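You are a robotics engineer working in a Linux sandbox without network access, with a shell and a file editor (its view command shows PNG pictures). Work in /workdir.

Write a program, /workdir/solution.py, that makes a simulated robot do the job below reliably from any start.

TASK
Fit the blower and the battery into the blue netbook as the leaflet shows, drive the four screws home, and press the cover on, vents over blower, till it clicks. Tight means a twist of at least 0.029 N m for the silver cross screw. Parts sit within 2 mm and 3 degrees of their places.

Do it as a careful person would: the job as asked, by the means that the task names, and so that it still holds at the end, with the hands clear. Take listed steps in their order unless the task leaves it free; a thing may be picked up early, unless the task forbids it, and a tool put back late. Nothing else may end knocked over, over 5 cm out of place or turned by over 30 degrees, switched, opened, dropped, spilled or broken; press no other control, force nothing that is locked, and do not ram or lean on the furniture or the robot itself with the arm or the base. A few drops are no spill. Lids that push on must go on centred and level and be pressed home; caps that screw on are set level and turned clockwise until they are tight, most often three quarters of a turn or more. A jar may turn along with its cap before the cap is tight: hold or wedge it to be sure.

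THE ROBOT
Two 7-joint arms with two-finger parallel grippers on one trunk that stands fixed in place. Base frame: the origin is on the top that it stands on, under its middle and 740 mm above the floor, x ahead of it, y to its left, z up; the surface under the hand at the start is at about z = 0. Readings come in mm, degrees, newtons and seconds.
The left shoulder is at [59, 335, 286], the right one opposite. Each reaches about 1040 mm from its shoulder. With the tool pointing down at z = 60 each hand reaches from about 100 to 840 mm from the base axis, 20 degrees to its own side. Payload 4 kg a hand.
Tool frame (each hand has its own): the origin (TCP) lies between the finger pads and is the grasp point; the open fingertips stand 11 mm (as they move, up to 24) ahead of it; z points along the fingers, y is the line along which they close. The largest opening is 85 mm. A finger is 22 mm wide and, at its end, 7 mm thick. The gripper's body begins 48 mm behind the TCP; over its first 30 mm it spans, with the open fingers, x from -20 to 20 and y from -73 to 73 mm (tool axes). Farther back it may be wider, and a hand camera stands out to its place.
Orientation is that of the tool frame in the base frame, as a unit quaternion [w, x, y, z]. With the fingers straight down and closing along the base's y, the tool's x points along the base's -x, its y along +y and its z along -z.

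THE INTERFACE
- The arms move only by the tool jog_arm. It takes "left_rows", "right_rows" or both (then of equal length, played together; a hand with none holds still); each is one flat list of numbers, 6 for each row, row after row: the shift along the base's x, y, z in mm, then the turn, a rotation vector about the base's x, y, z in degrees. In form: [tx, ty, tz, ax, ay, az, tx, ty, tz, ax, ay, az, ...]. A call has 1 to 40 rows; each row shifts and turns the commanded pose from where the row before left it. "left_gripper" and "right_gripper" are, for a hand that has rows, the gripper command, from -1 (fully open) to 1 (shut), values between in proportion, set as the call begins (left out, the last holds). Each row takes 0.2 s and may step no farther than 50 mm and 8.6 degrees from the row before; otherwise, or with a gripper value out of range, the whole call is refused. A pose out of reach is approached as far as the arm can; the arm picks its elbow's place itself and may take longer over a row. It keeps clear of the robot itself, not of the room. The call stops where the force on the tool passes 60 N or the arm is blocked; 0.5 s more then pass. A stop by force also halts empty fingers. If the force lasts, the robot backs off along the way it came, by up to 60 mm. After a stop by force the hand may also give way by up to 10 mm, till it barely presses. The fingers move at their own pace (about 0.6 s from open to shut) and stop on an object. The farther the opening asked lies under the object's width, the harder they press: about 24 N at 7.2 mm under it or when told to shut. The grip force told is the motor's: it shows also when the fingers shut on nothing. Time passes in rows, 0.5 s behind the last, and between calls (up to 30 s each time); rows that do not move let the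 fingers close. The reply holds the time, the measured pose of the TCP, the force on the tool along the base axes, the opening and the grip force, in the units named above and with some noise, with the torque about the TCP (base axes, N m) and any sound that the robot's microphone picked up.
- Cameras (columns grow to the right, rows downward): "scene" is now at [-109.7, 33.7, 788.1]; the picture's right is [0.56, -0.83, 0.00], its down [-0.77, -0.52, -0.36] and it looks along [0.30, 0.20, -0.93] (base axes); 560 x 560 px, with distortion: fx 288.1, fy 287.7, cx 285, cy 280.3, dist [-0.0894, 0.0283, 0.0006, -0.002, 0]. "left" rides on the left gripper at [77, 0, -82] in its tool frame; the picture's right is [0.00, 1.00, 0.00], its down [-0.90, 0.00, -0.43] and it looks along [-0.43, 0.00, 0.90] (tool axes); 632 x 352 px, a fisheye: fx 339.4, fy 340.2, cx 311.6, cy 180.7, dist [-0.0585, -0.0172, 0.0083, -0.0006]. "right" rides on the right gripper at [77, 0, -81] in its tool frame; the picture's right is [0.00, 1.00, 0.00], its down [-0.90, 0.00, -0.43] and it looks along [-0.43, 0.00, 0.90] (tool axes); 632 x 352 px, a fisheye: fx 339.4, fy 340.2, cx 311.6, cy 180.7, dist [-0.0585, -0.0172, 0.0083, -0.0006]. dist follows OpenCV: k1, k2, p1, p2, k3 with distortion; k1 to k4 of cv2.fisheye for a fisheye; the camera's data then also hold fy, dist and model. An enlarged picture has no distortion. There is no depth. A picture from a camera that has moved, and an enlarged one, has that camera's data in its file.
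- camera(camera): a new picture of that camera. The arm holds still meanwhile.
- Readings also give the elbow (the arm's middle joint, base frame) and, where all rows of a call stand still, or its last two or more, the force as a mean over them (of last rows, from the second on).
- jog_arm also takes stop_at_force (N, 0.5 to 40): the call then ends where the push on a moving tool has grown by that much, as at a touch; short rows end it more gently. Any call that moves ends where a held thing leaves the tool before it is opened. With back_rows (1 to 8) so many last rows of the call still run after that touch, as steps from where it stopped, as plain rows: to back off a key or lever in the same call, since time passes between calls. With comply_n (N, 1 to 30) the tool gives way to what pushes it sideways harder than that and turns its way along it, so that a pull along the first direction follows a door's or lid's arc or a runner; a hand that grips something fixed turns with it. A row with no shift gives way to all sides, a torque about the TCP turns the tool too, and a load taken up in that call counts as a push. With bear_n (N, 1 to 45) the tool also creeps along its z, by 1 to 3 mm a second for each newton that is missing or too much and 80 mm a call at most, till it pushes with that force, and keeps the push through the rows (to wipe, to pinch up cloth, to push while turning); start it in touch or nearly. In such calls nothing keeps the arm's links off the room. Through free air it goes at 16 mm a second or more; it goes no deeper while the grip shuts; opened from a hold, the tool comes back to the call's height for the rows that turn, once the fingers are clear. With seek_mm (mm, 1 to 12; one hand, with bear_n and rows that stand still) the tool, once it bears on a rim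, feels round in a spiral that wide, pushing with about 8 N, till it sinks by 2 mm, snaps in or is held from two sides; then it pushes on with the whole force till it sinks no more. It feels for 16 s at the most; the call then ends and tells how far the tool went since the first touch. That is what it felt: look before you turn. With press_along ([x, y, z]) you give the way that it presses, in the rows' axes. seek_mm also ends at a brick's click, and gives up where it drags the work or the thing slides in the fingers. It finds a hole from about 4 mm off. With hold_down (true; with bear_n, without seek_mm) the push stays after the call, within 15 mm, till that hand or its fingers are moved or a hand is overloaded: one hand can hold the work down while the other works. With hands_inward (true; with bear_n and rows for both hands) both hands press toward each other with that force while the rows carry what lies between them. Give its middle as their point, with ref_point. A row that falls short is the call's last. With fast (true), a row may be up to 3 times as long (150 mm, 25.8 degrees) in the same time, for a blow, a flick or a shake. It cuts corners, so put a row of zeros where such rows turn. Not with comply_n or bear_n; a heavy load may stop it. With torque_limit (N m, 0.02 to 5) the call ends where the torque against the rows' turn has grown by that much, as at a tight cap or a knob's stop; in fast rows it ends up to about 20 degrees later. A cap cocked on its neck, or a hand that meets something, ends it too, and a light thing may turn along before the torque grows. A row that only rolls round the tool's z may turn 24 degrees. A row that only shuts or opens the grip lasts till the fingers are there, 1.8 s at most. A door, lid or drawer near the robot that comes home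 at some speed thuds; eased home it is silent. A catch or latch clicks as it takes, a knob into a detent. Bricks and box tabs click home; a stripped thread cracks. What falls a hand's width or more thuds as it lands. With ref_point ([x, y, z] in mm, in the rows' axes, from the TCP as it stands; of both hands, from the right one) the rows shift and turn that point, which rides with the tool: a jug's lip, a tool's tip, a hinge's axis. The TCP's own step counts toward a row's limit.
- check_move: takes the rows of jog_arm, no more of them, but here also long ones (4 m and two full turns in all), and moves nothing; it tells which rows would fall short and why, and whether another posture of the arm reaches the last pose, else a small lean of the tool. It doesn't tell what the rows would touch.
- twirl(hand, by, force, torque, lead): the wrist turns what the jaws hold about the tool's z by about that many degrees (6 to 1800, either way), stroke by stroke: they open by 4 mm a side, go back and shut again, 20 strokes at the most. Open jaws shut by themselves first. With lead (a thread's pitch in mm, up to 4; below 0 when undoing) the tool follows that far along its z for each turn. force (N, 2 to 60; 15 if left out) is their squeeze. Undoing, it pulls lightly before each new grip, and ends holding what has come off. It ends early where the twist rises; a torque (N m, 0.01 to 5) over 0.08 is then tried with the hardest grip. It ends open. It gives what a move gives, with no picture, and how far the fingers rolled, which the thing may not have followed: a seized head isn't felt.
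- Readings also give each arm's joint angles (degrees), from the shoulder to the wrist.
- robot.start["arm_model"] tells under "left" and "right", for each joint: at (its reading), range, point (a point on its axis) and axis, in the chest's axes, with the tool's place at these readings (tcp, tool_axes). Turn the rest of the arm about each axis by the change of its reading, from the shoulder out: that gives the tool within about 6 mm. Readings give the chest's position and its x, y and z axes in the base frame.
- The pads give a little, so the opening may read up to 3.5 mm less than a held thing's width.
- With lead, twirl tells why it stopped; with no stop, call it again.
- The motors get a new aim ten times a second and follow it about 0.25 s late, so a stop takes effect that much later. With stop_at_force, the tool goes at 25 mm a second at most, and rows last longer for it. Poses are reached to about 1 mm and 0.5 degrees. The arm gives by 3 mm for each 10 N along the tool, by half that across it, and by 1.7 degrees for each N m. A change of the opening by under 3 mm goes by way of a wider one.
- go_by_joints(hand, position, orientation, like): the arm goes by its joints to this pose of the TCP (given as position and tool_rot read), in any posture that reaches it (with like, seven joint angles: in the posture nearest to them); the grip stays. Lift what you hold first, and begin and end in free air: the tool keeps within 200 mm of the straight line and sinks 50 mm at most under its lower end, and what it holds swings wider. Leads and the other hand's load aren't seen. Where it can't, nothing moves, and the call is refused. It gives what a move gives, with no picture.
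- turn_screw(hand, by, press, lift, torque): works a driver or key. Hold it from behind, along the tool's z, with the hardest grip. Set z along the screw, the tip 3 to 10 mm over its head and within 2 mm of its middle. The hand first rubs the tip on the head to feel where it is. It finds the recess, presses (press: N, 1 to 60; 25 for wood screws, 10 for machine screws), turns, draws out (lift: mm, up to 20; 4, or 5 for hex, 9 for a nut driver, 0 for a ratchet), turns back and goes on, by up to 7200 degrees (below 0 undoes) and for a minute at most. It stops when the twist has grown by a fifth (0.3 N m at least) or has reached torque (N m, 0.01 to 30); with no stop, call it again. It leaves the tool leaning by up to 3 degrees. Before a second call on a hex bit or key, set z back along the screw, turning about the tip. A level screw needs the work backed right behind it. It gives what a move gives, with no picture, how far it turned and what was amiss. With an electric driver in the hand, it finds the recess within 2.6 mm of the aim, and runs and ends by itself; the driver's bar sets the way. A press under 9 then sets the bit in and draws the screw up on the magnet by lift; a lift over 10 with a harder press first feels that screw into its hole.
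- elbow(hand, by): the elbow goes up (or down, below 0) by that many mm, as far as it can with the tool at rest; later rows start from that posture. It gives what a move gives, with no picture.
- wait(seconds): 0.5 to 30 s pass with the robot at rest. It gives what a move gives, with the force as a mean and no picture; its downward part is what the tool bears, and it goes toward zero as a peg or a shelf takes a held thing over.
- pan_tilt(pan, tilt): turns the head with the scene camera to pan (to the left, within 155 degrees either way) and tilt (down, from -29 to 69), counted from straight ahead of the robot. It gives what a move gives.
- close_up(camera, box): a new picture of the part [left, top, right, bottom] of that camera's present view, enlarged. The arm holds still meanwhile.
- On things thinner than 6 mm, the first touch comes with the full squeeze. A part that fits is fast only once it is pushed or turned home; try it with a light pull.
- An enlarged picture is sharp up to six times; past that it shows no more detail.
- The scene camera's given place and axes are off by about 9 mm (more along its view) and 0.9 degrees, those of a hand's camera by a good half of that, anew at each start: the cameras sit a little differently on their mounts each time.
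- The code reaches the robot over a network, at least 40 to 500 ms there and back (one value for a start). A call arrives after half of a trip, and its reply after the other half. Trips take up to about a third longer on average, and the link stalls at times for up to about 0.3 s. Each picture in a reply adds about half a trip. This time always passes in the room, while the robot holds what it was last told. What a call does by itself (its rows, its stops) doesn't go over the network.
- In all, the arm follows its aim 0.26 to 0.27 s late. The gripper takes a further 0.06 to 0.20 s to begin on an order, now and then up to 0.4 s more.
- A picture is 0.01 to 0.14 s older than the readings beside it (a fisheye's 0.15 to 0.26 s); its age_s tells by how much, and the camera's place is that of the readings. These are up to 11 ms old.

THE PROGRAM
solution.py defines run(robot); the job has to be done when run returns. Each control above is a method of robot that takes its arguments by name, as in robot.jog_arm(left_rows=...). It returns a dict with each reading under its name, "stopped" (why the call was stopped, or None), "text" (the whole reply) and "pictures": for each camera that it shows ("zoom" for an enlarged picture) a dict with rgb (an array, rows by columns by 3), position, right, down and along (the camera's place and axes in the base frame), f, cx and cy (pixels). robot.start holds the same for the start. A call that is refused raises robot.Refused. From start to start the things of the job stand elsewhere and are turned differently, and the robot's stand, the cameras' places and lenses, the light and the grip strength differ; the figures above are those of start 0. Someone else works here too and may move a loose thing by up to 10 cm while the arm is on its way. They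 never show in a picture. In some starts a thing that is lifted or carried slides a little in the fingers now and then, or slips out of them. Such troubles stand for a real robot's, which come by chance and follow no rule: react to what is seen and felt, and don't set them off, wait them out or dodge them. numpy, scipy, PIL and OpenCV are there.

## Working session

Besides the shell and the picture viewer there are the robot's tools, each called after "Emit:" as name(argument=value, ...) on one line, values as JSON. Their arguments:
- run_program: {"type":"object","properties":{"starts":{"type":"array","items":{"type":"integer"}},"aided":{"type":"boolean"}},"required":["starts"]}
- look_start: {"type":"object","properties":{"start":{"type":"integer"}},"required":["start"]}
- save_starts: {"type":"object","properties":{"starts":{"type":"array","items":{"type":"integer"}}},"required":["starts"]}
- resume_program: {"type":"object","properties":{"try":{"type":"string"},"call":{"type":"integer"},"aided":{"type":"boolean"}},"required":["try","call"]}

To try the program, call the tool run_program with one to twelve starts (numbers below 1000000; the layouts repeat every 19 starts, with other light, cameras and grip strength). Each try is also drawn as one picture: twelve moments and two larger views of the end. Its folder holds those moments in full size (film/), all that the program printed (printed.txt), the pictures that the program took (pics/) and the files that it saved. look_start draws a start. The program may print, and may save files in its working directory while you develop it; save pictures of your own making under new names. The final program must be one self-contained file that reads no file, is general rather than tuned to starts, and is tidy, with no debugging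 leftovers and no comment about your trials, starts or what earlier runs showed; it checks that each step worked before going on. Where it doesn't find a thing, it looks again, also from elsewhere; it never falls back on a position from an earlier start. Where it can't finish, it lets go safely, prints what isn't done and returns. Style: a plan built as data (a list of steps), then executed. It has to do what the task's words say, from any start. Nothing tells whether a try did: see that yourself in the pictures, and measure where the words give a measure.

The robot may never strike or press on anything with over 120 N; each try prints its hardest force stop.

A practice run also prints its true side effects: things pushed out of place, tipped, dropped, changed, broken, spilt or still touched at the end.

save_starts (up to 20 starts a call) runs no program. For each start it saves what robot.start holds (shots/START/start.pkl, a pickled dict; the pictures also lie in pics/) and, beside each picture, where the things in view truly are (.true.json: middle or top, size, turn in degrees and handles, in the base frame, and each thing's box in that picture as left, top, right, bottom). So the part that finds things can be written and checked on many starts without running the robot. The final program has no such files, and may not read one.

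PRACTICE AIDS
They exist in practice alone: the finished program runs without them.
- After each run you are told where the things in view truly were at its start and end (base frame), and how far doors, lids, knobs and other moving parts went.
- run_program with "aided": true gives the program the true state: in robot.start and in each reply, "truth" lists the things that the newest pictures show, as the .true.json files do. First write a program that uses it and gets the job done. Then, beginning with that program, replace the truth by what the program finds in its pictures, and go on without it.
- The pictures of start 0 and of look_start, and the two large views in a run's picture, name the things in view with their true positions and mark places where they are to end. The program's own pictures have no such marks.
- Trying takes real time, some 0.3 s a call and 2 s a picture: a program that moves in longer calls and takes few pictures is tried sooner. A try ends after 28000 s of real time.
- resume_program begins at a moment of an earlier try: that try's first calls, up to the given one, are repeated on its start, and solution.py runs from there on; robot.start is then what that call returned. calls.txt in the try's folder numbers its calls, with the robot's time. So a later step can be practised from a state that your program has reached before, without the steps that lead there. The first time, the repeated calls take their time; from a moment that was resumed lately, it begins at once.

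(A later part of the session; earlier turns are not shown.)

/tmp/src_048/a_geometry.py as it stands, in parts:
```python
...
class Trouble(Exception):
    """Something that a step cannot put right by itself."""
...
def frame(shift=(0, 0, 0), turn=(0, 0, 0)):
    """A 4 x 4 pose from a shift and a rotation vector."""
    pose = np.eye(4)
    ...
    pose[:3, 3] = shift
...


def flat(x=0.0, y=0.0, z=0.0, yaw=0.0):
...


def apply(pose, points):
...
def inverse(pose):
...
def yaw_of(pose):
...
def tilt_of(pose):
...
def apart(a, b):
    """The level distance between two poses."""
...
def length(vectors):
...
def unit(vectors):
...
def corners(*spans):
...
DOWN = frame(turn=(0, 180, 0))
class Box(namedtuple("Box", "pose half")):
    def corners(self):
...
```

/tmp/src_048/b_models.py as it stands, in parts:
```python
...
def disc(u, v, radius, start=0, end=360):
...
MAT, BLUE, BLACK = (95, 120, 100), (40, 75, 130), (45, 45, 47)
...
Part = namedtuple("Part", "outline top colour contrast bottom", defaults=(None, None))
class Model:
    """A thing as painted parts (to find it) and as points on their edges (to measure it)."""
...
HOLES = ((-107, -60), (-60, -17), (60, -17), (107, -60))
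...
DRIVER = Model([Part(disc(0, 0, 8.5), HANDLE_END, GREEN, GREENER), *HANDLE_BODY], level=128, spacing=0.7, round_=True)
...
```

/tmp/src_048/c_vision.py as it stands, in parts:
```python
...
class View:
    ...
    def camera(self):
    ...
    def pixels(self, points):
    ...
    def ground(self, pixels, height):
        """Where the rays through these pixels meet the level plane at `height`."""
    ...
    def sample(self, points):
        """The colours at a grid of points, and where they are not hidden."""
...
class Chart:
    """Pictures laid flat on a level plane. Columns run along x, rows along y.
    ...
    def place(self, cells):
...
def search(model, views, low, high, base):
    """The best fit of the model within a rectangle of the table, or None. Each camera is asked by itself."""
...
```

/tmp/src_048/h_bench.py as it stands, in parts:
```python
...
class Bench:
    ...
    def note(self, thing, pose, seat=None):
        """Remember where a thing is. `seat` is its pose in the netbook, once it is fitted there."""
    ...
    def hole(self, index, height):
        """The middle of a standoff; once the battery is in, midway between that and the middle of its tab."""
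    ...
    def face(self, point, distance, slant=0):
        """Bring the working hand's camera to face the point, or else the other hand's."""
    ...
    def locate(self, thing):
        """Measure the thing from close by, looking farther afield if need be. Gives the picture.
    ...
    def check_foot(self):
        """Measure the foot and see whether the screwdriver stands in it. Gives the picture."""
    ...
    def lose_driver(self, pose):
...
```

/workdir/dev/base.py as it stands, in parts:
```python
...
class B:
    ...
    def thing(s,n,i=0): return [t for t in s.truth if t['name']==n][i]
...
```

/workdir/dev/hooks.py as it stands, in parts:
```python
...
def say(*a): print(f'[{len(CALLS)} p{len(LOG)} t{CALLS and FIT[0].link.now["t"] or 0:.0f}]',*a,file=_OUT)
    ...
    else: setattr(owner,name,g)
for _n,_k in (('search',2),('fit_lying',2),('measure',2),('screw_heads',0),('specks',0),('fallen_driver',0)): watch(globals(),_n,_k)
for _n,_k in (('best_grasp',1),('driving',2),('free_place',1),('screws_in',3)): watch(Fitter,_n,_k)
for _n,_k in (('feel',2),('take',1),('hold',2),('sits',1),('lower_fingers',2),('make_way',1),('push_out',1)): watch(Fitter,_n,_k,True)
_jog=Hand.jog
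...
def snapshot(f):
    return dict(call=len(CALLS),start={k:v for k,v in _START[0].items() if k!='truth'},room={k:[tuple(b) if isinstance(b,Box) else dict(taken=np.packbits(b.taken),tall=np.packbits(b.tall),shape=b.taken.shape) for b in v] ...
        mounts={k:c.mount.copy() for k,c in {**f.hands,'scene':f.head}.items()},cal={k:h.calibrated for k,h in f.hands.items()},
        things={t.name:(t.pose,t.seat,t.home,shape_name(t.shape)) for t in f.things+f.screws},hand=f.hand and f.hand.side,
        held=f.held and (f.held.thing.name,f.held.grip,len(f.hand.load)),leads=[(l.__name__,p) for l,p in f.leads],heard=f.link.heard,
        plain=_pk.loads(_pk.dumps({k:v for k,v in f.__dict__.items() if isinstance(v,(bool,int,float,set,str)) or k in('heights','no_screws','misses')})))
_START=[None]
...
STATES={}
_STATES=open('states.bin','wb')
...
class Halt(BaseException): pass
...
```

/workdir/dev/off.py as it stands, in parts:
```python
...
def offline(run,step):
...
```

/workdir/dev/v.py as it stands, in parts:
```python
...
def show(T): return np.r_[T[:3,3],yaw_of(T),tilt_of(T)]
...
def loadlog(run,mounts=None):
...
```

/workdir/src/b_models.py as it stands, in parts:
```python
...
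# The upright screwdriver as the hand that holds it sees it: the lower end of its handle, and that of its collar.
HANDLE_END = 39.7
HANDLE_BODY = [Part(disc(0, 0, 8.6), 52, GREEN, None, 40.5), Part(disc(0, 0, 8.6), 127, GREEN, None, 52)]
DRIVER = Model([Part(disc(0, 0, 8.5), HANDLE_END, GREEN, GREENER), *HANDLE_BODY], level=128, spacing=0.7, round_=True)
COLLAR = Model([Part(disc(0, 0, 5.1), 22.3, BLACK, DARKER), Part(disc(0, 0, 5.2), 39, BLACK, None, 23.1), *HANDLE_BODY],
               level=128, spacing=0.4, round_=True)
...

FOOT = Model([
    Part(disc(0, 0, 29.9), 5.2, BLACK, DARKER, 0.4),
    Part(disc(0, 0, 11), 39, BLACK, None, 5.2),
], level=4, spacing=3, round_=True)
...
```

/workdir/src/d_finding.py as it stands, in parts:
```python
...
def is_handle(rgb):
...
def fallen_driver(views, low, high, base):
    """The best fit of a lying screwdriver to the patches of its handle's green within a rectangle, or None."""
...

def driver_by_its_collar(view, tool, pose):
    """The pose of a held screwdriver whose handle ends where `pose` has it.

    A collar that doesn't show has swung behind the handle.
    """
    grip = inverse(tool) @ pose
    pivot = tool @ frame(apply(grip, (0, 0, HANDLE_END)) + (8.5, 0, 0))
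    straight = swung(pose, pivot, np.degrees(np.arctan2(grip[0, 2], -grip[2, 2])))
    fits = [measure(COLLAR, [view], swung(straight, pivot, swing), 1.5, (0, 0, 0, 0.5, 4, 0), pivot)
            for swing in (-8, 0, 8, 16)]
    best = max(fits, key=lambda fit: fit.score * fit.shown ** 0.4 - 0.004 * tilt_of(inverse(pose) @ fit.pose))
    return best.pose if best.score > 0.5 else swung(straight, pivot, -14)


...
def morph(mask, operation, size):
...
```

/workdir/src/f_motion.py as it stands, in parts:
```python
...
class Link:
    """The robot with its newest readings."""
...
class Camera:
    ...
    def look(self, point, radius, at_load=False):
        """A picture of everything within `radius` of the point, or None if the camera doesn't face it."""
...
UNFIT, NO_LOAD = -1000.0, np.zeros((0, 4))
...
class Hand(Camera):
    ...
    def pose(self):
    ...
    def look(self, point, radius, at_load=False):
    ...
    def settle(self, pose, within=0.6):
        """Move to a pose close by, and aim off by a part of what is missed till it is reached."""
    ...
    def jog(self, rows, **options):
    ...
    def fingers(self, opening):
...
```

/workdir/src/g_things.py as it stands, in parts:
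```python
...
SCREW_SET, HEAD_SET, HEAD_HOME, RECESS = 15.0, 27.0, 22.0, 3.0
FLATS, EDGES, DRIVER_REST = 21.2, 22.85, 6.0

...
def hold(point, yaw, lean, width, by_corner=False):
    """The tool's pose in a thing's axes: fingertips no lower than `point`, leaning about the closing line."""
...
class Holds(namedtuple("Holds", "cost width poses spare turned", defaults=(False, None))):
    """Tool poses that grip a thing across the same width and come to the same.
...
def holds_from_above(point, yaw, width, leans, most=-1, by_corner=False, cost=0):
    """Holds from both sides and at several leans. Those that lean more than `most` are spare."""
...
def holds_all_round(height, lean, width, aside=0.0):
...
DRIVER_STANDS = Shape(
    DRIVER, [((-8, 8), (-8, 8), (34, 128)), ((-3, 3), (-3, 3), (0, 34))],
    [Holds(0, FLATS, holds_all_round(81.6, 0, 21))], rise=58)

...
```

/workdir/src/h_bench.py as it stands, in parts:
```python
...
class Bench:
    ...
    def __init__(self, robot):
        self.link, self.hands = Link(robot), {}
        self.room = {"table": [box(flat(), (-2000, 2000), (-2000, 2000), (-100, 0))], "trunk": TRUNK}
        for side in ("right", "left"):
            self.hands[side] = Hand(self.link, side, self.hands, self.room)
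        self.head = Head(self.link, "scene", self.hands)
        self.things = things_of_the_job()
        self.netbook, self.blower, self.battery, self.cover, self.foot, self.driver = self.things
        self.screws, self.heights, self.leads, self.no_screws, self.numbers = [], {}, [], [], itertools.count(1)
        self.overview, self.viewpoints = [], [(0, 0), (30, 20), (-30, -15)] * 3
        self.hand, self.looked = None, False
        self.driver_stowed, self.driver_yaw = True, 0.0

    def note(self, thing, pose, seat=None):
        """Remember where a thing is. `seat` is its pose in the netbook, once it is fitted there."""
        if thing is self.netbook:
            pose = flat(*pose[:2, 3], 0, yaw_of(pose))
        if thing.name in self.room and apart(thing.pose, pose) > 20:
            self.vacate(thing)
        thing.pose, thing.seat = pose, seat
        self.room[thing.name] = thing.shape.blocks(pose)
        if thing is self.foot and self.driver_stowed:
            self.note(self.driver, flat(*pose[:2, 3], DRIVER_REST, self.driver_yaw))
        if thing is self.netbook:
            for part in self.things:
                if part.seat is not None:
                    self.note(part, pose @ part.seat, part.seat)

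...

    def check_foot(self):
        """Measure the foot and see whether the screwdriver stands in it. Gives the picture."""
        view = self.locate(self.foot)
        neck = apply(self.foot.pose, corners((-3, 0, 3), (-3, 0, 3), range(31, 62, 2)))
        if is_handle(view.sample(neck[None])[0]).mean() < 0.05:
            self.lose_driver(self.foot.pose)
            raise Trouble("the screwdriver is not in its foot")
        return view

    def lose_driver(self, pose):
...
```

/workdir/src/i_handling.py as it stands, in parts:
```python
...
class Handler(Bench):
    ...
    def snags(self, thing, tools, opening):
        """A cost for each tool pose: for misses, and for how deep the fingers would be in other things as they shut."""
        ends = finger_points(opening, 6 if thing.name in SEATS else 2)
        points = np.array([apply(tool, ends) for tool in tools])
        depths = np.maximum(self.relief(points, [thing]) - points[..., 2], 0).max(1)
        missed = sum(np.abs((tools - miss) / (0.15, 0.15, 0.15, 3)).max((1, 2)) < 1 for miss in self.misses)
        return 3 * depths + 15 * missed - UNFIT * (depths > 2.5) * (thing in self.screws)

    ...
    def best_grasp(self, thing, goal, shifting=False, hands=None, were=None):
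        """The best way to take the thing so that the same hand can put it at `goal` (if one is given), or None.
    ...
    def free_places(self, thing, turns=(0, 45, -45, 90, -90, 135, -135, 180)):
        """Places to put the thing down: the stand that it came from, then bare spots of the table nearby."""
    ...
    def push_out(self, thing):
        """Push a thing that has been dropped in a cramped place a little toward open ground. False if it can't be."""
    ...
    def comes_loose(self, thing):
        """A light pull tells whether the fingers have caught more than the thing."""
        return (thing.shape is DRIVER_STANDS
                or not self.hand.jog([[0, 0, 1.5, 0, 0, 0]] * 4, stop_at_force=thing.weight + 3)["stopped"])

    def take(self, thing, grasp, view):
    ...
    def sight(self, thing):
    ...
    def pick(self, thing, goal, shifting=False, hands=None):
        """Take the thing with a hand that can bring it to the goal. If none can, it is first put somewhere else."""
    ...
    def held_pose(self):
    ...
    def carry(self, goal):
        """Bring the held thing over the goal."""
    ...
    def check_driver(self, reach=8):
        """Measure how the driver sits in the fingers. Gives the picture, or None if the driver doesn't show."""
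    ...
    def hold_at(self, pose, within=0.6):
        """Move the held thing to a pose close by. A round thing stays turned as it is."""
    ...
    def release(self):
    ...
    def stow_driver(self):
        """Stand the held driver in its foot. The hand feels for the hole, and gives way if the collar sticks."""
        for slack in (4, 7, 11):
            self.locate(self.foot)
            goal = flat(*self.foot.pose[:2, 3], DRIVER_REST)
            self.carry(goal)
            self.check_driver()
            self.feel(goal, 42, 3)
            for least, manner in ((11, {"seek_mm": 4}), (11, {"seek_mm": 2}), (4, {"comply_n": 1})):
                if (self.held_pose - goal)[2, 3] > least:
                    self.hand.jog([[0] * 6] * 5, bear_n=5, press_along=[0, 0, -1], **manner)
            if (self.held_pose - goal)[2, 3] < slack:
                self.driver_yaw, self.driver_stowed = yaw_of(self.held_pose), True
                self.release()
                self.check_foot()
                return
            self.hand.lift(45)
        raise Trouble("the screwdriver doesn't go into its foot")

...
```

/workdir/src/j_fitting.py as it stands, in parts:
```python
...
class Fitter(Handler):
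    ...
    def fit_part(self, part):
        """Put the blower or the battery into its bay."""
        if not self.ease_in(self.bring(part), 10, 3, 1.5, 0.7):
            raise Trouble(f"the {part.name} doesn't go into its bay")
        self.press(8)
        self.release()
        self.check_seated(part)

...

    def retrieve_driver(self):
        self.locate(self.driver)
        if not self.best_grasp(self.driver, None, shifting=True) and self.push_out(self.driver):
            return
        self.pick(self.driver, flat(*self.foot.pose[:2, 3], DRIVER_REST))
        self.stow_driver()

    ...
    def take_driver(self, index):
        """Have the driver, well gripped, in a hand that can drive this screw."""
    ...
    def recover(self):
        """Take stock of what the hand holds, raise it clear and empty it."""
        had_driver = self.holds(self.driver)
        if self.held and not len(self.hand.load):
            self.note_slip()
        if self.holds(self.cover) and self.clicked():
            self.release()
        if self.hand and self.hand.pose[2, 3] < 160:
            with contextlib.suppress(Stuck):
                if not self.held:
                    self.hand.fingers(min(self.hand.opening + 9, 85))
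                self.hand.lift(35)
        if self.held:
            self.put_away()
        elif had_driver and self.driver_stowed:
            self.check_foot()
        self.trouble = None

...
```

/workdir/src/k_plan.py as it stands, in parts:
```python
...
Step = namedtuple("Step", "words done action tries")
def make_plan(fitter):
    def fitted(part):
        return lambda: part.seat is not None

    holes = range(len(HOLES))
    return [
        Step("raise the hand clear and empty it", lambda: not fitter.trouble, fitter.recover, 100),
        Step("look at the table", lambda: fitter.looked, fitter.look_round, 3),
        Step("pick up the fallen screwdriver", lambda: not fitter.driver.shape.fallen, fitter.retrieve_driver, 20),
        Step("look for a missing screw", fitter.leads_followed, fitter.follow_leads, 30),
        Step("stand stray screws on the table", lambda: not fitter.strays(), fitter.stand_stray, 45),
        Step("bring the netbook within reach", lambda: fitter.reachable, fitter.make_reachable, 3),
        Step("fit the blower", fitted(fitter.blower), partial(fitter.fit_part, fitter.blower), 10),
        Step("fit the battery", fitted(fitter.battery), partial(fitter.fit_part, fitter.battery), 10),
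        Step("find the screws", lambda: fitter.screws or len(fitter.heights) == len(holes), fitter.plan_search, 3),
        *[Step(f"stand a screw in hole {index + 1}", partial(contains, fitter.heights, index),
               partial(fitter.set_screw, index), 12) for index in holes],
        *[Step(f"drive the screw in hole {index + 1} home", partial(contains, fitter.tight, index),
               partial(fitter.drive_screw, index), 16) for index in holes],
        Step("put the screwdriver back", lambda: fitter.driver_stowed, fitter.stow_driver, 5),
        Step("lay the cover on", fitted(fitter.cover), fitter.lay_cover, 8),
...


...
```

```bash
cd /workdir; ls runs | tr '\n' ' ' | cut -c1-3000; echo; python3 - <<'E'
import glob,re,collections
for p in sorted(glob.glob('runs/04[2-8]*/trace.txt')+glob.glob('runs/054*/trace.txt')):
    held=None; out=[]; L=open(p).read().splitlines()
    for l in L:
        m=re.search(r'\]   hold (screwdriver|screw|blower|battery|cover)',l)
        if m: held=m.group(1)
        if 'slipped out' in l and 'TROUBLE' in l: out.append(held+':'+'<'.join(re.sub(r'_cmded|command|go|hop|nudge|_jogged','',x) for x in l.split(' at ')[-1].split(' < ') if x not in('command','_cmded','go','hop','nudge'))[:40])
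    print(p[5:18],L[-1][:30],out)
E
```

```text
002_start3 003_start3 004_start3 005_start3 006_start3 007_start3 008_start3 009_start3 010_start3 011_start3 012_start3 013_start3 014_start3 015_start3 016_start3 017_start3 018_start3 019_start3 020_start3 021_start3 022_start3 023_start0 023_start13 023_start4 023_start6 024_start1 024_start10 024_start11 024_start12 024_start14 024_start15 024_start2 024_start3 024_start5 024_start7 024_start8 024_start9 025_start16 025_start17 025_start18 026_start11 026_start31 027_start19 027_start20 027_start21 027_start22 027_start23 027_start24 027_start25 027_start26 027_start27 027_start28 028_start28 028_start29 028_start30 028_start32 028_start33 028_start34 028_start35 028_start36 028_start37 028_start50 029_start0 029_start4 029_start7 030_start0 031_start0 032_start0 033_start0 034_start0 035_start101 035_start102 035_start103 035_start104 035_start105 035_start106 035_start108 035_start110 035_start111 035_start116 035_start118 035_start3 036_start101 036_start102 036_start103 036_start104 036_start105 036_start106 036_start108 036_start110 036_start111 036_start116 036_start118 036_start3 037_start111 038_start101 038_start102 038_start103 038_start104 038_start105 038_start106 038_start108 038_start110 038_start111 038_start116 038_start118 038_start3 039_start116 040_start116 041_start116 042_start105 043_start105 044_start104 044_start105 044_start106 044_start108 044_start110 044_start111 044_start116 044_start118 045_start101 045_start102 045_start103 045_start104 045_start107 045_start109 045_start110 045_start111 045_start115 045_start116 045_start118 045_start119 046_start120 046_start121 046_start122 046_start123 046_start124 046_start125 046_start126 046_start127 046_start128 046_start129 047_start122 048_start130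 048_start131 048_start132 048_start133 048_start134 048_start135 048_start136 048_start137 048_start138 048_start139 049_start131 050_start131 051_start139 052_start139 053_start139 054_start120 054_start121 054_start122 054_start123 054_start124 054_start125 054_start126 054_start127 054_start128 054_start129 055_start123 

042_start105/ [0 p0 t0] END wall 217 cpu 1 { []
043_start105/ [640 p113 t1583] END wall 1595 []
044_start104/ [296 p94 t496] END wall 471 cp ['battery:[72 p28 t146] TROUBLE the held thing sli', "screw:[87 p30 t176] TROUBLE Slipped('the held "]
044_start105/ [249 p59 t395] END wall 494 cp []
044_start106/ [217 p55 t341] END wall 371 cp []
044_start108/ [337 p107 t517] END wall 510 c []
044_start110/ [476 p159 t765] END wall 667 c []
044_start111/ [170 p45 t355] END wall 430 cp []
044_start116/ [408 p138 t646] END wall 694 c []
044_start118/ [305 p91 t527] END wall 606 cp []
045_start101/ [2804 p925 t5523] END wall 628 []
045_start102/ [58 p26 t80]   search FOOT [p0 []
045_start103/ [1430 p247 t2961] END wall 360 ['battery:settle<hold_at<feel<ease_in<fit_part', 'battery:travel<approach<carry<bring<fit_part', 'screw:travel<approach<carry<set_screw', 'screw:jog<<touch<feel<set_screw']
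045_start104/ [720 p142 t1418] END wall 2089 ['screwdriver:travel<approach<drive_screw']
045_start107/ [1214 p187 t2338] END wall 291 ['screw:travel<approach<carry<set_screw', 'screw:travel<approach<carry<set_screw']
045_start109/ [2889 p1244 t4900] END wall 56 ['screw:travel<approach<carry<set_screw', 'screwdriver:travel<approach<drive_screw']
045_start110/ [1058 p176 t2145] END wall 272 []
045_start111/ [885 p148 t2038] END wall 2675 []
045_start115/ [1102 p210 t2258] END wall 307 []
045_start116/ [57 p26 t75]   search FOOT [p0 []
045_start118/ [954 p198 t1713]   search FOOT ['screwdriver:travel<approach<drive_screw']
045_start119/ [922 p159 t1746] END wall 2485 []
046_start120/ [963 p167 t1845] END wall 1806 []
046_start121/ [842 p138 t1629] END wall 1618 []
046_start122/ [1244 p604 t2913] END wall 346 ['blower:settle<hold_at<feel<ease_in<fit_part', 'blower:travel<face<face<view_of<locate<bring<fi']
046_start123/ [985 p171 t2105] END wall 1962 []
046_start124/ [889 p152 t1740] END wall 1721 []
046_start125/ [872 p153 t1602] END wall 1696 []
046_start126/ [1003 p163 t2062] END wall 184 []
046_start127/ [834 p145 t1620] END wall 1608 []
046_start128/ [805 p138 t1878] END wall 1765 []
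046_start129/ [1122 p183 t2034] END wall 185 []
047_start122/ [120 p18 t464] END wall 303 cp []
048_start130/ [1153 p340 t1921] END wall 184 ['screwdriver:lift<lift_off<take<pick<take_driver<driv']
048_start131/ [1551 p362 t2630] END wall 220 ['screw:travel<approach<carry<set_screw', 'battery:travel<approach<carry<bring<fit_part', 'battery:travel<approach<carry<bring<fit_part', 'battery:look<view_of<locate<bring<fit_part']
048_start132/ [945 p156 t1756] END wall 1833 []
048_start133/ [1776 p314 t3138] END wall 288 ['blower:travel<approach<carry<bring<fit_part', 'blower:travel<approach<carry<bring<fit_part', 'blower:jog<<touch<feel<ease_in<fit_part', 'screwdriver:travel<approach<drive_screw']
048_start134/ [970 p179 t2003] END wall 2002 []
048_start135/ [754 p149 t1224] END wall 1069 ['screwdriver:travel<face<face<view_of<locate<stow_dri']
048_start136/ [919 p151 t1697] END wall 1711 []
048_start137/ [935 p158 t1849] END wall 1861 []
048_start138/ [1609 p370 t2703] END wall 258 []
048_start139/ [2374 p516 t4238] END wall 326 ['screw:travel<approach<carry<set_screw', 'screw:settle<hold_at<feel<set_screw', 'screw:travel<approach<carry<set_screw', 'battery:travel<approach<carry<bring<fit_part', 'battery:travel<face<face<view_of<locate<bring<fi']
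054_start120/ [994 p216 t1702] END wall 1663 []
054_start121/ [830 p132 t1654] END wall 1488 []
054_start122/ [814 p268 t1762] END wall 1784 ['screwdriver:travel<approach<carry<stow_driver<retrie', "screwdriver:[450 p95 t1026] TROUBLE Trouble('the hel", 'screwdriver:settle<hold_at<feel<stow_driver<put_away']
054_start123/ [809 p182 t1689] END wall 1541 []
054_start124/ [777 p165 t1662] END wall 1550 []
054_start125/ [909 p180 t1662] END wall 1651 []
054_start126/ [235 p56 t582] END wall 996 cp []
054_start127/ [731 p124 t1667] END wall 2199 []
054_start128/ [716 p126 t1655] END wall 1390 []
054_start129/ [1141 p302 t1712] END wall 166 ['screw:travel<approach<carry<set_down<stand_str']
```

```bash
cd /workdir/dev; cat calls.py; python3 calls.py 054_start121 506 514 2>&1 | cut -c1-250; python3 calls.py 054_start121 541 547 2>&1 | cut -c1-250; sed -n 1,110p ../src/c_vision.py
```

```text
import sys,pickle,numpy as np
def stream(p):
    f=open(p,'rb')
    while f.peek(1): yield pickle.load(f)
run,a,b=sys.argv[1],int(sys.argv[2]),int(sys.argv[3])
for i,(c,args,r,tag) in enumerate(stream(f'/workdir/runs/{run}/calls.bin'),1):
    if a<=i<=b and c not in('close_up',):
        side=args.get('hand') or ('left' if 'left_rows' in args else 'right')
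        if len(sys.argv)>4: side=sys.argv[4]
        s=c
        if c=='go_by_joints': s='go '+str(np.round(args['position'],1).tolist())
        if c=='jog_arm':
            rows=np.array(args[side+'_rows']).reshape(-1,6); s='jog '+str(np.round(rows.sum(0),1).tolist())+str({k:v for k,v in args.items() if not k.endswith('rows') and k!='ref_point'})
        print(i,side[0],s,'->',r.get(side+'_position'),np.round(r.get(side+'_joint angles')).astype(int).tolist(),r.get(side+'_contact_force'),r.get(side+'_opening'),(r.get('stopped') or '')[:50])
506 r wait -> [294.6, -329.1, 1015.5] [0, -25, 0, 46, 0, 60, 26] [-0.2, -0.3, -0.5] 30.3 
508 l jog [0.0, 0.0, 0.0, 0.0, 0.0, 0.0]{'left_gripper': 0.267605633802817} -> [262.4, 220.3, 84.5] [5, 29, -3, 129, -20, 44, 158] [0.3, 0.9, -0.7] 31.2 
509 l go [257.1, 194.8, 95.8] -> [256.9, 194.5, 95.6] [7, 33, -27, 120, 7, 54, 154] [0.2, -0.1, 0.1] 31.2 
510 l jog [0.0, 0.0, -53.0, 0.0, 0.0, 0.0]{'stop_at_force': 4} -> [256.7, 194.8, 43.4] [9, 41, -24, 122, 11, 45, 152] [0.2, -0.2, 0.5] 31.2 
511 l jog [0.0, 0.0, -14.0, 0.0, 0.0, 0.0]{'stop_at_force': 1.5} -> [256.7, 194.8, 35.6] [10, 42, -24, 122, 12, 44, 152] [0.5, -0.3, 0.2] 31.2 stopped in row 18 (left hand): the force on the to
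512 l jog [0.0, 0.0, 0.0, 0.0, 0.0, 0.0]{'left_gripper': 1.0} -> [257.4, 197.4, 36.7] [10, 42, -24, 122, 12, 44, 151] [2.2, 6.1, 2.8] 20.8 
513 l jog [0.0, 0.0, 6.0, 0.0, 0.0, 0.0]{'stop_at_force': 3.6} -> [257.1, 195.9, 37.2] [9, 42, -24, 122, 12, 44, 152] [-0.4, 0.9, -0.3] 20.8 stopped in row 3 (left hand): the force on the too
514 l jog [0.0, 0.0, 0.0, 0.0, 0.0, 0.0]{'left_gripper': 0.267605633802817} -> [257.2, 194.7, 37.0] [9, 42, -24, 122, 12, 44, 152] [0.9, -0.4, 0.3] 30.8 
541 l jog [0.0, 0.0, 0.0, 0.0, 0.0, 0.0]{'left_gripper': 0.267605633802817} -> [291.6, 193.2, 101.3] [23, 22, -3, 127, -5, 40, 158] [0.6, 0.1, 1.0] 31.4 
542 l go [261.0, 183.5, 101.5] -> [261.3, 183.8, 101.3] [8, 43, -27, 108, 6, 69, 156] [0.2, 0.2, -0.5] 31.4 
543 l jog [0.0, 0.0, -53.0, 0.0, 0.0, 0.0]{'stop_at_force': 4} -> [260.6, 183.7, 49.6] [10, 50, -25, 109, 9, 62, 155] [-0.5, 0.5, -0.3] 31.4 
544 l jog [0.0, 0.0, -14.0, 0.0, 0.0, 0.0]{'stop_at_force': 1.5} -> [260.9, 183.4, 35.2] [10, 51, -25, 109, 9, 60, 154] [0.3, -0.3, 1.4] 31.4 
545 l jog [0.0, 0.0, 0.0, 0.0, 0.0, 0.0]{'left_gripper': 1.0} -> [262.1, 186.5, 35.9] [10, 51, -25, 109, 10, 61, 154] [1.6, 7.3, 2.9] 21.5 
546 l jog [0.0, 0.0, 6.0, 0.0, 0.0, 0.0]{'stop_at_force': 3.6} -> [261.1, 185.2, 36.3] [10, 51, -25, 109, 10, 61, 154] [-0.4, 2.2, -0.8] 21.5 stopped in row 3 (left hand): the force on the too
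547 l jog [0.0, 0.0, 0.0, 0.0, 0.0, 0.0]{'left_gripper': 0.267605633802817} -> [261.2, 183.2, 36.3] [10, 51, -25, 109, 9, 61, 154] [0.9, -1.1, -0.8] 31.2 

# ---------------------------------------------------------------- pictures

class View:
    """An enlarged picture. `mount` is the shared correction of its camera's given place and axes."""

    def __init__(self, picture, carrier, mount):
        self.rgb = picture["rgb"].astype(np.float32)
        self.f, self.centre = picture["f"], np.array([picture["cx"], picture["cy"]])
        self.carrier, self.mount, self.aim = carrier, mount, np.eye(4)
        self.aim[:3, :3] = carrier[:3, :3].T @ axes_of(picture)
        self.clear = (self.rgb.sum(-1) > 0).astype(np.uint8)
        self.clear[:2] = self.clear[-2:] = self.clear[:, :2] = self.clear[:, -2:] = 0

    @property
    def camera(self):
        return self.carrier @ frame(self.mount[:3], self.mount[3:]) @ self.aim

    def pixels(self, points):
        local = apply(inverse(self.camera), points)
        return self.centre + self.f * local[..., :2] / np.maximum(local[..., 2:], 1e-3)

    def ground(self, pixels, height):
        """Where the rays through these pixels meet the level plane at `height`."""
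        camera, offsets = self.camera, (np.asarray(pixels, float) - self.centre) / self.f
        rays = offsets @ camera[:3, :2].T + camera[:3, 2]
        return camera[:3, 3] + rays * (height - camera[2, 3]) / np.minimum(rays[..., 2:], -0.05)

    def sample(self, points):
        """The colours at a grid of points, and where they are not hidden."""
        pixels = np.clip(self.pixels(points), -9, 9999).astype(np.float32)
        return (cv2.remap(self.rgb, pixels, None, cv2.INTER_LINEAR),
                cv2.remap(self.clear, pixels, None, cv2.INTER_NEAREST) > 0)

    def hide(self, points):
        """Mark the convex body with these corners as part of the robot."""
        ahead = apply(inverse(self.camera), points)[:, 2] > 5
        if ahead.sum() > 2:
            hull = cv2.convexHull(np.clip(self.pixels(points[ahead]), -2e4, 2e4).astype(np.int32))
            cv2.fillConvexPoly(self.clear, hull, 0)


def axes_of(picture):
    left, _, right = np.linalg.svd(np.stack([picture["right"], picture["down"], picture["along"]], 1))
    return left @ right


def by_camera(views):
    return [list(own) for _, own in itertools.groupby(views, lambda view: id(view.mount))]


class Chart:
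    """Pictures laid flat on a level plane. Columns run along x, rows along y.

    Where pictures overlap the sharpest counts, but the first picture's camera goes before others.
    """

    def __init__(self, views, low, high, height, scale):
        self.low, self.scale = np.array(low[:2], float), scale
        xs, ys = (np.arange(low[i], high[i], scale) for i in (0, 1))
        self.rgb = np.zeros((len(ys), len(xs), 3), np.float32)
        self.views, self.height, self.source = views, height, np.full(self.rgb.shape[:2], -1)
        sharpness = np.zeros(self.rgb.shape[:2], np.float32)
        for index, view in enumerate(views):
            reach = view.ground(corners(*[(0, len(view.rgb))] * 2), height)[:, :2]
            (c0, r0), (c1, r1) = np.maximum(self.cell([reach.min(0), reach.max(0)]), 0).astype(int)
            grid = np.stack(np.broadcast_arrays(xs[c0:c1], ys[r0:r1, None], height), -1)
            if not grid.size:
                continue
            detail = view.f / length(grid - view.camera[:3, 3])
            sharp, view.rgb = view.rgb, cv2.GaussianBlur(view.rgb, (0, 0), max(0.3, 0.4 * scale * detail.mean()))
            colours, clear = view.sample(grid)
            view.rgb = sharp
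            detail += 100 * (view.mount is views[0].mount)
            better = clear & (detail > sharpness[r0:r1, c0:c1])
            self.rgb[r0:r1, c0:c1][better] = colours[better]
            sharpness[r0:r1, c0:c1][better] = detail[better]
            self.source[r0:r1, c0:c1][better] = index
        self.seen = sharpness > 0

    def cell(self, points):
        return (np.asarray(points, float)[..., :2] - self.low) / self.scale

    def place(self, cells):
        return self.low + np.asarray(cells, float) * self.scale

    def at(self, mask, points):
        column, row = np.moveaxis(np.clip(self.cell(points), 0, np.array(mask.shape[::-1]) - 1).astype(int), -1, 0)
        return mask[row, column]

    def filled(self, outline):
        hull = cv2.convexHull(np.round(self.cell(outline)).astype(np.int32))
        return cv2.fillConvexPoly(np.zeros(self.seen.shape, np.uint8), hull, 1) > 0

    def shadow(self, blocks):
        """The part of the chart in which these boxes show."""
        mask = np.zeros_like(self.seen)
        for index in np.unique(self.source[self.seen]):
            view, part = self.views[index], self.source == index
            for block in blocks:
                mask |= part & self.filled(view.ground(view.pixels(block.corners()), self.height))
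        return mask


def shades(rgb):
    """Brightness and two colour differences; light and colour cast only add to them."""
    red, green, blue = np.moveaxis(np.log(np.asarray(rgb, np.float32) + 10), -1, 0)
    return np.stack([(red + green + blue) / 3, blue - red, green - (red + blue) / 2], -1)
```

```bash
cd /workdir; python3 - <<'E'
def sub(path,a,b,n=1):
    s=open(path).read(); assert s.count(a)>=1,(path,a); open(path,'w').write(s.replace(a,b,n))
sub('src/i_handling.py','''        """A light pull tells whether the fingers have caught more than the thing."""
        return (thing.shape is DRIVER_STANDS
                or not self.hand.jog([[0, 0, 1.5, 0, 0, 0]] * 4, stop_at_force=thing.weight + 3)["stopped"])
''','''        """A light pull tells whether the fingers have caught more than the thing. The first may only ease a strain."""
        pulls = (self.hand.jog([[0, 0, 1.5, 0, 0, 0]] * 4, stop_at_force=thing.weight + 3) for _ in range(2))
        return thing.shape is DRIVER_STANDS or not all(pull["stopped"] for pull in pulls)
''')
sub('src/d_finding.py','''def driver_by_its_collar(''','''def standing_driver(view, foot):
    """The pose, counted from the foot's place, of a screwdriver that rises from the foot; or None.

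    It is either home, or it leans with its collar stuck on the rim.
    """
    chart = Chart([view], foot[:2, 3] - 90, foot[:2, 3] + 90, DRIVER.level + 8, 1)
    neck = view.ground(view.pixels(apply(foot, (0, 0, 58))), chart.height)[:2]
    handle = chart.place(np.argwhere(morph(is_handle(chart.rgb), cv2.MORPH_OPEN, 1))[:, ::-1])
    if length(handle - neck).min(initial=99) > 10 or fallen_driver([view], foot[:2, 3], foot[:2, 3], 0):
        return None
    end = handle[length(handle - neck).argmax()]
    x, y = end - 9 * unit(end - neck) - foot[:2, 3]
    lean = np.degrees(np.arctan2(np.hypot(x, y), DRIVER.level - COLLAR_END))
    if lean < 5:
        return flat(z=DRIVER_REST)
    return flat(0, 0, RIM, np.degrees(np.arctan2(y, x))) @ frame(turn=(0, lean, 0)) @ flat(z=-COLLAR_END)


def driver_by_its_collar(''')
sub('src/b_models.py','HANDLE_END = 39.7\n','HANDLE_END, COLLAR_END = 39.7, 22.3\n')
sub('src/b_models.py','Part(disc(0, 0, 5.1), 22.3, BLACK','Part(disc(0, 0, 5.1), COLLAR_END, BLACK')
sub('src/b_models.py','''FOOT = Model([''','''RIM, DRIVER_REST = 39.0, 6.0
FOOT = Model([''')
sub('src/b_models.py','Part(disc(0, 0, 11), 39, BLACK','Part(disc(0, 0, 11), RIM, BLACK')
sub('src/g_things.py','FLATS, EDGES, DRIVER_REST = 21.2, 22.85, 6.0','FLATS, EDGES = 21.2, 22.85')
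sub('src/h_bench.py','self.driver_stowed, self.driver_yaw = True, 0.0','self.driver_stowed, self.driver_seat = True, flat(z=DRIVER_REST)')
sub('src/h_bench.py','flat(*pose[:2, 3], DRIVER_REST, self.driver_yaw))','flat(*pose[:2, 3]) @ self.driver_seat)')
sub('src/h_bench.py','''    def check_foot(self):
        """Measure the foot and see whether the screwdriver stands in it. Gives the picture."""
        view = self.locate(self.foot)
        neck = apply(self.foot.pose, corners((-3, 0, 3), (-3, 0, 3), range(31, 62, 2)))
        if is_handle(view.sample(neck[None])[0]).mean() < 0.05:
            self.lose_driver(self.foot.pose)
            raise Trouble("the screwdriver is not in its foot")
        return view
''','''    def check_foot(self, doubtful=False):
        """Measure the foot and see that the screwdriver stands in it; if in doubt, also how. Gives the picture."""
        view = self.locate(self.foot)
        neck = apply(self.foot.pose, corners((-3, 0, 3), (-3, 0, 3), range(31, 62, 2)))
        if doubtful or is_handle(view.sample(neck[None])[0]).mean() < 0.05:
            self.face(self.foot.middle, 330)
            seat = standing_driver(self.hand.look(self.foot.middle, 150), self.foot.pose)
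            if seat is None:
                self.lose_driver(self.foot.pose)
                raise Trouble("the screwdriver is not in its foot")
            self.driver_seat = seat
            self.note(self.foot, self.foot.pose)
        return view
''')
sub('src/i_handling.py','self.driver_yaw, self.driver_stowed = yaw_of(self.held_pose), True','self.driver_seat, self.driver_stowed = flat(0, 0, DRIVER_REST, yaw_of(self.held_pose)), True')
sub('src/i_handling.py','''                self.release()
                self.check_foot()''','''                self.release()
                self.check_foot(doubtful=slack > 4)''')
sub('src/i_handling.py','''        return 3 * depths + 15 * missed - UNFIT * (depths > 2.5) * (thing in self.screws)''',
'''        slanting = 200 * np.abs(tools[:, 2, 1]) * (thing.shape is DRIVER_STANDS)
        return 3 * depths + 15 * missed + slanting - UNFIT * (depths > 2.5) * (thing in self.screws)''')
sub('src/j_fitting.py','''            self.check_foot()
        self.trouble = None''','''            self.check_foot(doubtful=True)
        self.trouble = None''')
sub('src/j_fitting.py','''    def retrieve_driver(self):
        self.locate(self.driver)
        if not self.best_grasp(self.driver, None, shifting=True) and self.push_out(self.driver):
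            return
''','''    def driver_fallen(self):
        """Does the driver lie somewhere, or lean in its foot?"""
        return self.driver.shape.fallen or self.driver_stowed and tilt_of(self.driver_seat) > 1

    def retrieve_driver(self):
        self.sight(self.driver)
        if not self.best_grasp(self.driver, None, shifting=True) and self.push_out(self.driver):
            return
''')
sub('src/k_plan.py','lambda: not fitter.driver.shape.fallen','lambda: not fitter.driver_fallen()')
E
grep -n "driver_yaw\|DRIVER_REST" src/*; ./build.sh dev/hooks.py; cat dev/v.py | head -60
```

```text
src/b_models.py:168:RIM, DRIVER_REST = 39.0, 6.0
src/d_finding.py:147:        return flat(z=DRIVER_REST)
src/h_bench.py:27:        self.driver_stowed, self.driver_seat = True, flat(z=DRIVER_REST)
src/i_handling.py:405:            goal = flat(*self.foot.pose[:2, 3], DRIVER_REST)
src/i_handling.py:413:                self.driver_seat, self.driver_stowed = flat(0, 0, DRIVER_REST, yaw_of(self.held_pose)), True
src/j_fitting.py:199:        self.pick(self.driver, flat(*self.foot.pose[:2, 3], DRIVER_REST))
src/j_fitting.py:222:        home, tip = flat(*self.foot.pose[:2, 3], DRIVER_REST), self.hole(index, HEAD_HOME)
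import sys,pickle,glob,numpy as np,cv2,time
from PIL import Image,ImageDraw
for f in sorted(glob.glob('/workdir/src/[a-y]_*.py')): exec(compile(open(f).read(),f,'exec'))
np.set_printoptions(precision=2,suppress=True,linewidth=170)
def qpose(p,q):
    T=np.eye(4); T[:3,:3]=Rotation.from_quat([q[1],q[2],q[3],q[0]]).as_matrix(); T[:3,3]=p; return T
MOUNT={'left':np.zeros(6),'right':np.zeros(6),'scene':np.zeros(6)}
def oldview(p):
    if p['cam']=='scene':
        c=np.eye(4); c[:3,3]=p['position']; return View(p,c,MOUNT['scene'])
    T=qpose(p['tcp'],p['quat']); v=View(p,T@flat(77.2,0,-81.4),MOUNT[p['cam']]); v.tool=T; return v
def load(r): return pickle.load(open(f'/workdir/runs/{r}_start3/log.pkl','rb'))
def overlay(view,model,pose,size=None,reach=0.8,text=''):
    im=(255*(view.rgb/255)**0.7); im[view.clear==0]*=(1,0.6,0.6); k=2
    I=Image.fromarray(im.astype(np.uint8)).resize((im.shape[1]*k,)*2,Image.BICUBIC); d=ImageDraw.Draw(I)
    if model is not None:
      m=match_edges(model,pose,view,reach)
      for u,f,o in zip(view.pixels(apply(pose,m.points)),m.found,m.offsets):
        x,y=(u+0.5)*k; d.ellipse([x-2,y-2,x+2,y+2],fill=(0,255,0) if f and abs(o)<1 else (255,0,0))
    if size: I=I.resize((size,size),Image.LANCZOS)
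    ImageDraw.Draw(I).text((3,3),text,fill=(255,255,0))
    return I
def sheet(ims,n,path='/tmp/a.png'):
    w,h=ims[0].size; W=Image.new('RGB',(w*n,h*((len(ims)+n-1)//n)))
    for k,I in enumerate(ims): W.paste(I,((k%n)*w,(k//n)*h))
    W.save(path)
def show(T): return np.r_[T[:3,3],yaw_of(T),tilt_of(T)]
class Lazy:
    def __init__(s,L,mounts): s.L,s.mounts=L,mounts
    def __len__(s): return len(s.L)
    def __getitem__(s,i):
        if isinstance(i,slice): return [s[k] for k in range(len(s.L))[i]]
        d=s.L[i]; v=View.__new__(View); v.__dict__.update(d); v.index=i
        v.rgb=cv2.imdecode(np.frombuffer(d['rgb'],np.uint8),1).astype(np.float32); v.clear=cv2.imdecode(np.frombuffer(d['clear'],np.uint8),0)
        if s.mounts is not None: v.mount=s.mounts[d['cam']]
        return v
import os
def stream(path):
    f=open(path,'rb'); out=[]
    try:
        while f.peek(1): out.append(pickle.load(f))
    except Exception: pass
    return out
def loadlog(run,mounts=None):
    d=glob.glob(f'/workdir/runs/{run}')[0]
    L,C=(stream(d+'/pics.bin'),stream(d+'/calls.bin')) if os.path.exists(d+'/pics.bin') else pickle.load(open(d+'/log.pkl','rb')); return Lazy(L,mounts),C
def truth_of(V,name):
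    T=[]
    for v in V:
        for t in v.truth or []:
            if t['name']==name and not any(np.linalg.norm(np.subtract(t['centre'],u['centre']))<3 for u in T): T.append(t)
    return T
```

```bash
cd /workdir; sed -i 's/self.check_foot(doubtful=slack > 4)/self.check_foot()/' src/i_handling.py; cd dev; cat > /tmp/t.py <<'E'
from v import *
V,C=loadlog('054_start122')
for i in (93,95,96,100,102,124,146,169,264,266,267):
    v=V[i]; s=standing_driver(v,flat(484.2,-6.7))
    print(i,v.camera[:3,3].round(),None if s is None else (show(s),apply(flat(484.2,-6.7)@s,(0,0,64))))
E
PYTHONPATH=. python3 /tmp/t.py
```

```text
Traceback (most recent call last):
  File "/tmp/t.py", line 1, in <module>
    from v import *
  File "/workdir/dev/v.py", line 1, in <module>
    import sys,pickle,glob,numpy as np,cv2,time
ModuleNotFoundError: No module named 'cv2'
```

```bash
cd /workdir/dev; cp /tmp/t.py t1.py; python3 t1.py
```

```text
93 [396.  17. 252.] (array([  6.84,  -1.84,  17.85, 164.93,  18.52]), array([471.41,  -3.26,  78.54]))
95 [396.  17. 252.] (array([  4.72,  -3.09,  17.43, 146.8 ,  14.66]), array([475.37,  -0.92,  79.34]))
96 [396.  17. 252.] (array([  4.9 ,  -3.05,  17.46, 148.07,  15.01]), array([475.03,  -0.99,  79.28]))
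100 [396.  18. 252.] None
102 [484.  -7. 445.] (array([   9.25,    6.06,   19.63, -146.77,   29.72]), array([466.91, -18.03,  75.21]))
124 [485.  -7. 445.] (array([   9.25,    6.06,   19.63, -146.76,   29.72]), array([466.91, -18.03,  75.21]))
146 [484. -44. 181.] (array([ -0.24,   4.47,  17.15, -86.96,  11.57]), array([484.64, -15.06,  79.85]))
169 [467.  24. 182.] None
264 [484.  -7. 445.] (array([   9.25,    6.06,   19.63, -146.77,   29.72]), array([466.91, -18.03,  75.21]))
266 [439. -85. 435.] None
267 [466.  24. 181.] None
```

```bash
cd /workdir; python3 - <<'E'
def sub(path,a,b,n=1):
    s=open(path).read(); assert s.count(a)>=1,(path,a); open(path,'w').write(s.replace(a,b,n))
sub('src/d_finding.py','np.degrees(np.arctan2(np.hypot(x, y), DRIVER.level - COLLAR_END))','np.degrees(np.arcsin(min(np.hypot(x, y) / (DRIVER.level - COLLAR_END), 0.7)))')
sub('src/g_things.py','''    [Holds(0, FLATS, holds_all_round(81.6, 0, 21))], rise=58)''','''    [Holds(0, FLATS, holds_all_round(81.6, 0, 21)), *holds_from_above((0, 0, 81.6), 0, FLATS, (-30, -15, 15, 30))],
    rise=58)''')
sub('src/j_fitting.py','self.pick(self.driver, flat(*self.foot.pose[:2, 3], DRIVER_REST))\n        self.stow','self.pick(self.driver, flat(*self.foot.pose[:2, 3], DRIVER_REST), shifting=self.driver_stowed)\n        self.stow')
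E
cat > dev/d.py <<'E'
_mp=make_plan
def make_plan(f):
    plan=_mp(f); seed=int(abs(f.link.now['right_position'][0]*10+f.link.now['left_position'][1]*10)); rng=np.random.default_rng(seed)
    driver=seed%10<4
    def drop():
        if driver:
            f.take_driver(int(rng.integers(4)))
            if rng.random()<0.75:
                goal=flat(*f.foot.pose[:2,3],DRIVER_REST); f.carry(goal); f.check_driver(); a=rng.uniform(0,360); t=rng.uniform(4,14); h=rng.uniform(18,30)
                f.hold_at(flat(z=h+4)@goal); tip=f.held_pose[:3,3]
                f.hand.settle(flat(*tip)@flat(yaw=a)@frame(turn=(0,t,0))@flat(yaw=-a)@flat(*-tip)@f.hand.pose); say('COCK',round(a),round(t),round(h))
                f.hand.fingers(85); say('DROP',show(f.held_pose)); raise Trouble('test drop')
            k=rng.uniform(0.1,1.1)
            spot=flat(*(f.foot.pose[:2,3]*(1-k)+k*f.hole(int(rng.integers(4)),0)[:2,3]),20)
        else:
            screw=min(f.screws,key=lambda s:apart(s.pose,f.hole(1,0))); f.pick(screw,f.hole(1,SCREW_SET))
            if rng.random()<0.25: uv=np.array(HOLES[rng.integers(1,4)])+rng.normal(size=2)*4; z=6
            else: uv=rng.uniform((-125,-86),(125,-80)); z=rng.uniform(2,12)
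            spot=flat(*apply(f.netbook.pose,(*uv,0))[:2],z)
            say('DROP AT',np.round(uv),round(z))
        f.carry(spot); f.hand.fingers(f.hand.opening+9); say('DROP',show(f.held_pose))
        raise Trouble('test drop')
    k=next(i for i,s in enumerate(plan) if ('blower' if driver else 'hole 2') in s.words)
    def late():
        if f.link.now['t']>1550: raise Halt()
        return True
    def act():
        n=len(STATES); TAG[0]=str(n); _pk.dump(snapshot(f),_STATES); _STATES.flush(); STATES[n]=None; say('STEP',n,'drop test')
        try: drop()
        except Trouble as e: say('TROUBLE',repr(e)); raise
    return [Step('late',late,None,1)]+plan[:k]+[Step('drop test',lambda:False,act,99)]+plan[k:]
_cl=Link.call
def _cl2(self,control,**a):
    if self.now['t']>1650: raise Halt()
    return _cl(self,control,**a)
Link.call=_cl2
E
sed -i "s/('specks',0),('fallen_driver',0))/('specks',0),('fallen_driver',0),('standing_driver',0))/; s/('make_way',1),/('make_way',1),('unset_screw',1),('accept',1),/; s/k in('heights','no_screws','misses')/k in('heights','no_screws','misses','driver_seat')/" dev/hooks.py
./build.sh dev/hooks.py dev/d.py; cd dev; cat > t1.py <<'E'
from off import *
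f=offline('054_start122',20)
f.driver_stowed=True; f.driver.shape=DRIVER_STANDS
for yaw in range(0,360,60):
  for lean in (12,33):
    f.driver_seat=flat(0,0,RIM,yaw)@frame(turn=(0,lean,0))@flat(z=-COLLAR_END); f.note(f.foot,f.foot.pose); t=time.time()
    g=f.best_grasp(f.driver,flat(*f.foot.pose[:2,3],DRIVER_REST),True)
    print(yaw,lean,g and (g.hand.side,show(g.hold@inverse(DOWN)),round(g.score)),round(time.time()-t,1))
f=offline('054_start123',5); s=f.screws[0]
print([show(p)[:2] for p in f.free_places(s)])
E
python3 t1.py
```

```text
0 12 ('left', array([  0.  ,   0.  , 106.02,   0.  ,   0.  ]), 12) 0.3
0 33 ('left', array([-12.21,   0.  , 108.24,   0.  ,  30.  ]), 8) 0.3
60 12 ('left', array([  0.  ,  -0.  , 106.02,   0.  ,   0.  ]), 10) 0.4
60 33 ('left', array([ -6.32,   0.  , 108.03,  -0.  ,  15.  ]), 8) 0.3
120 12 ('left', array([  0.  ,   0.  , 106.02,   0.  ,   0.  ]), 8) 0.4
120 33 ('left', array([  0.  ,  -0.  , 106.02,   0.  ,   0.  ]), 8) 0.4
180 12 ('left', array([  0.  ,   0.  , 106.02, 180.  ,   0.  ]), 9) 0.4
180 33 ('left', array([ -0.  ,   0.  , 106.02, 180.  ,   0.  ]), 12) 0.3
240 12 ('left', array([  0.  ,  -0.  , 106.02, 180.  ,   0.  ]), 8) 0.4
240 33 ('left', array([  0.  ,   0.  , 106.02, 180.  ,   0.  ]), 12) 0.3
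300 12 ('left', array([  0.  ,   0.  , 106.02, 180.  ,   0.  ]), 9) 0.4
300 33 ('right', array([ -0.  ,   0.  , 106.02,   0.  ,   0.  ]), 6) 0.4
[array([ 460., -320.]), array([ 380., -400.]), array([ 460., -400.]), array([ 340., -280.]), array([ 320., -360.]), array([ 420., -160.]), array([420., -80.]), array([ 420., -260.]), array([420.,   0.]), array([ 260., -400.]), array([420.,  80.]), array([ 140., -100.])]
```

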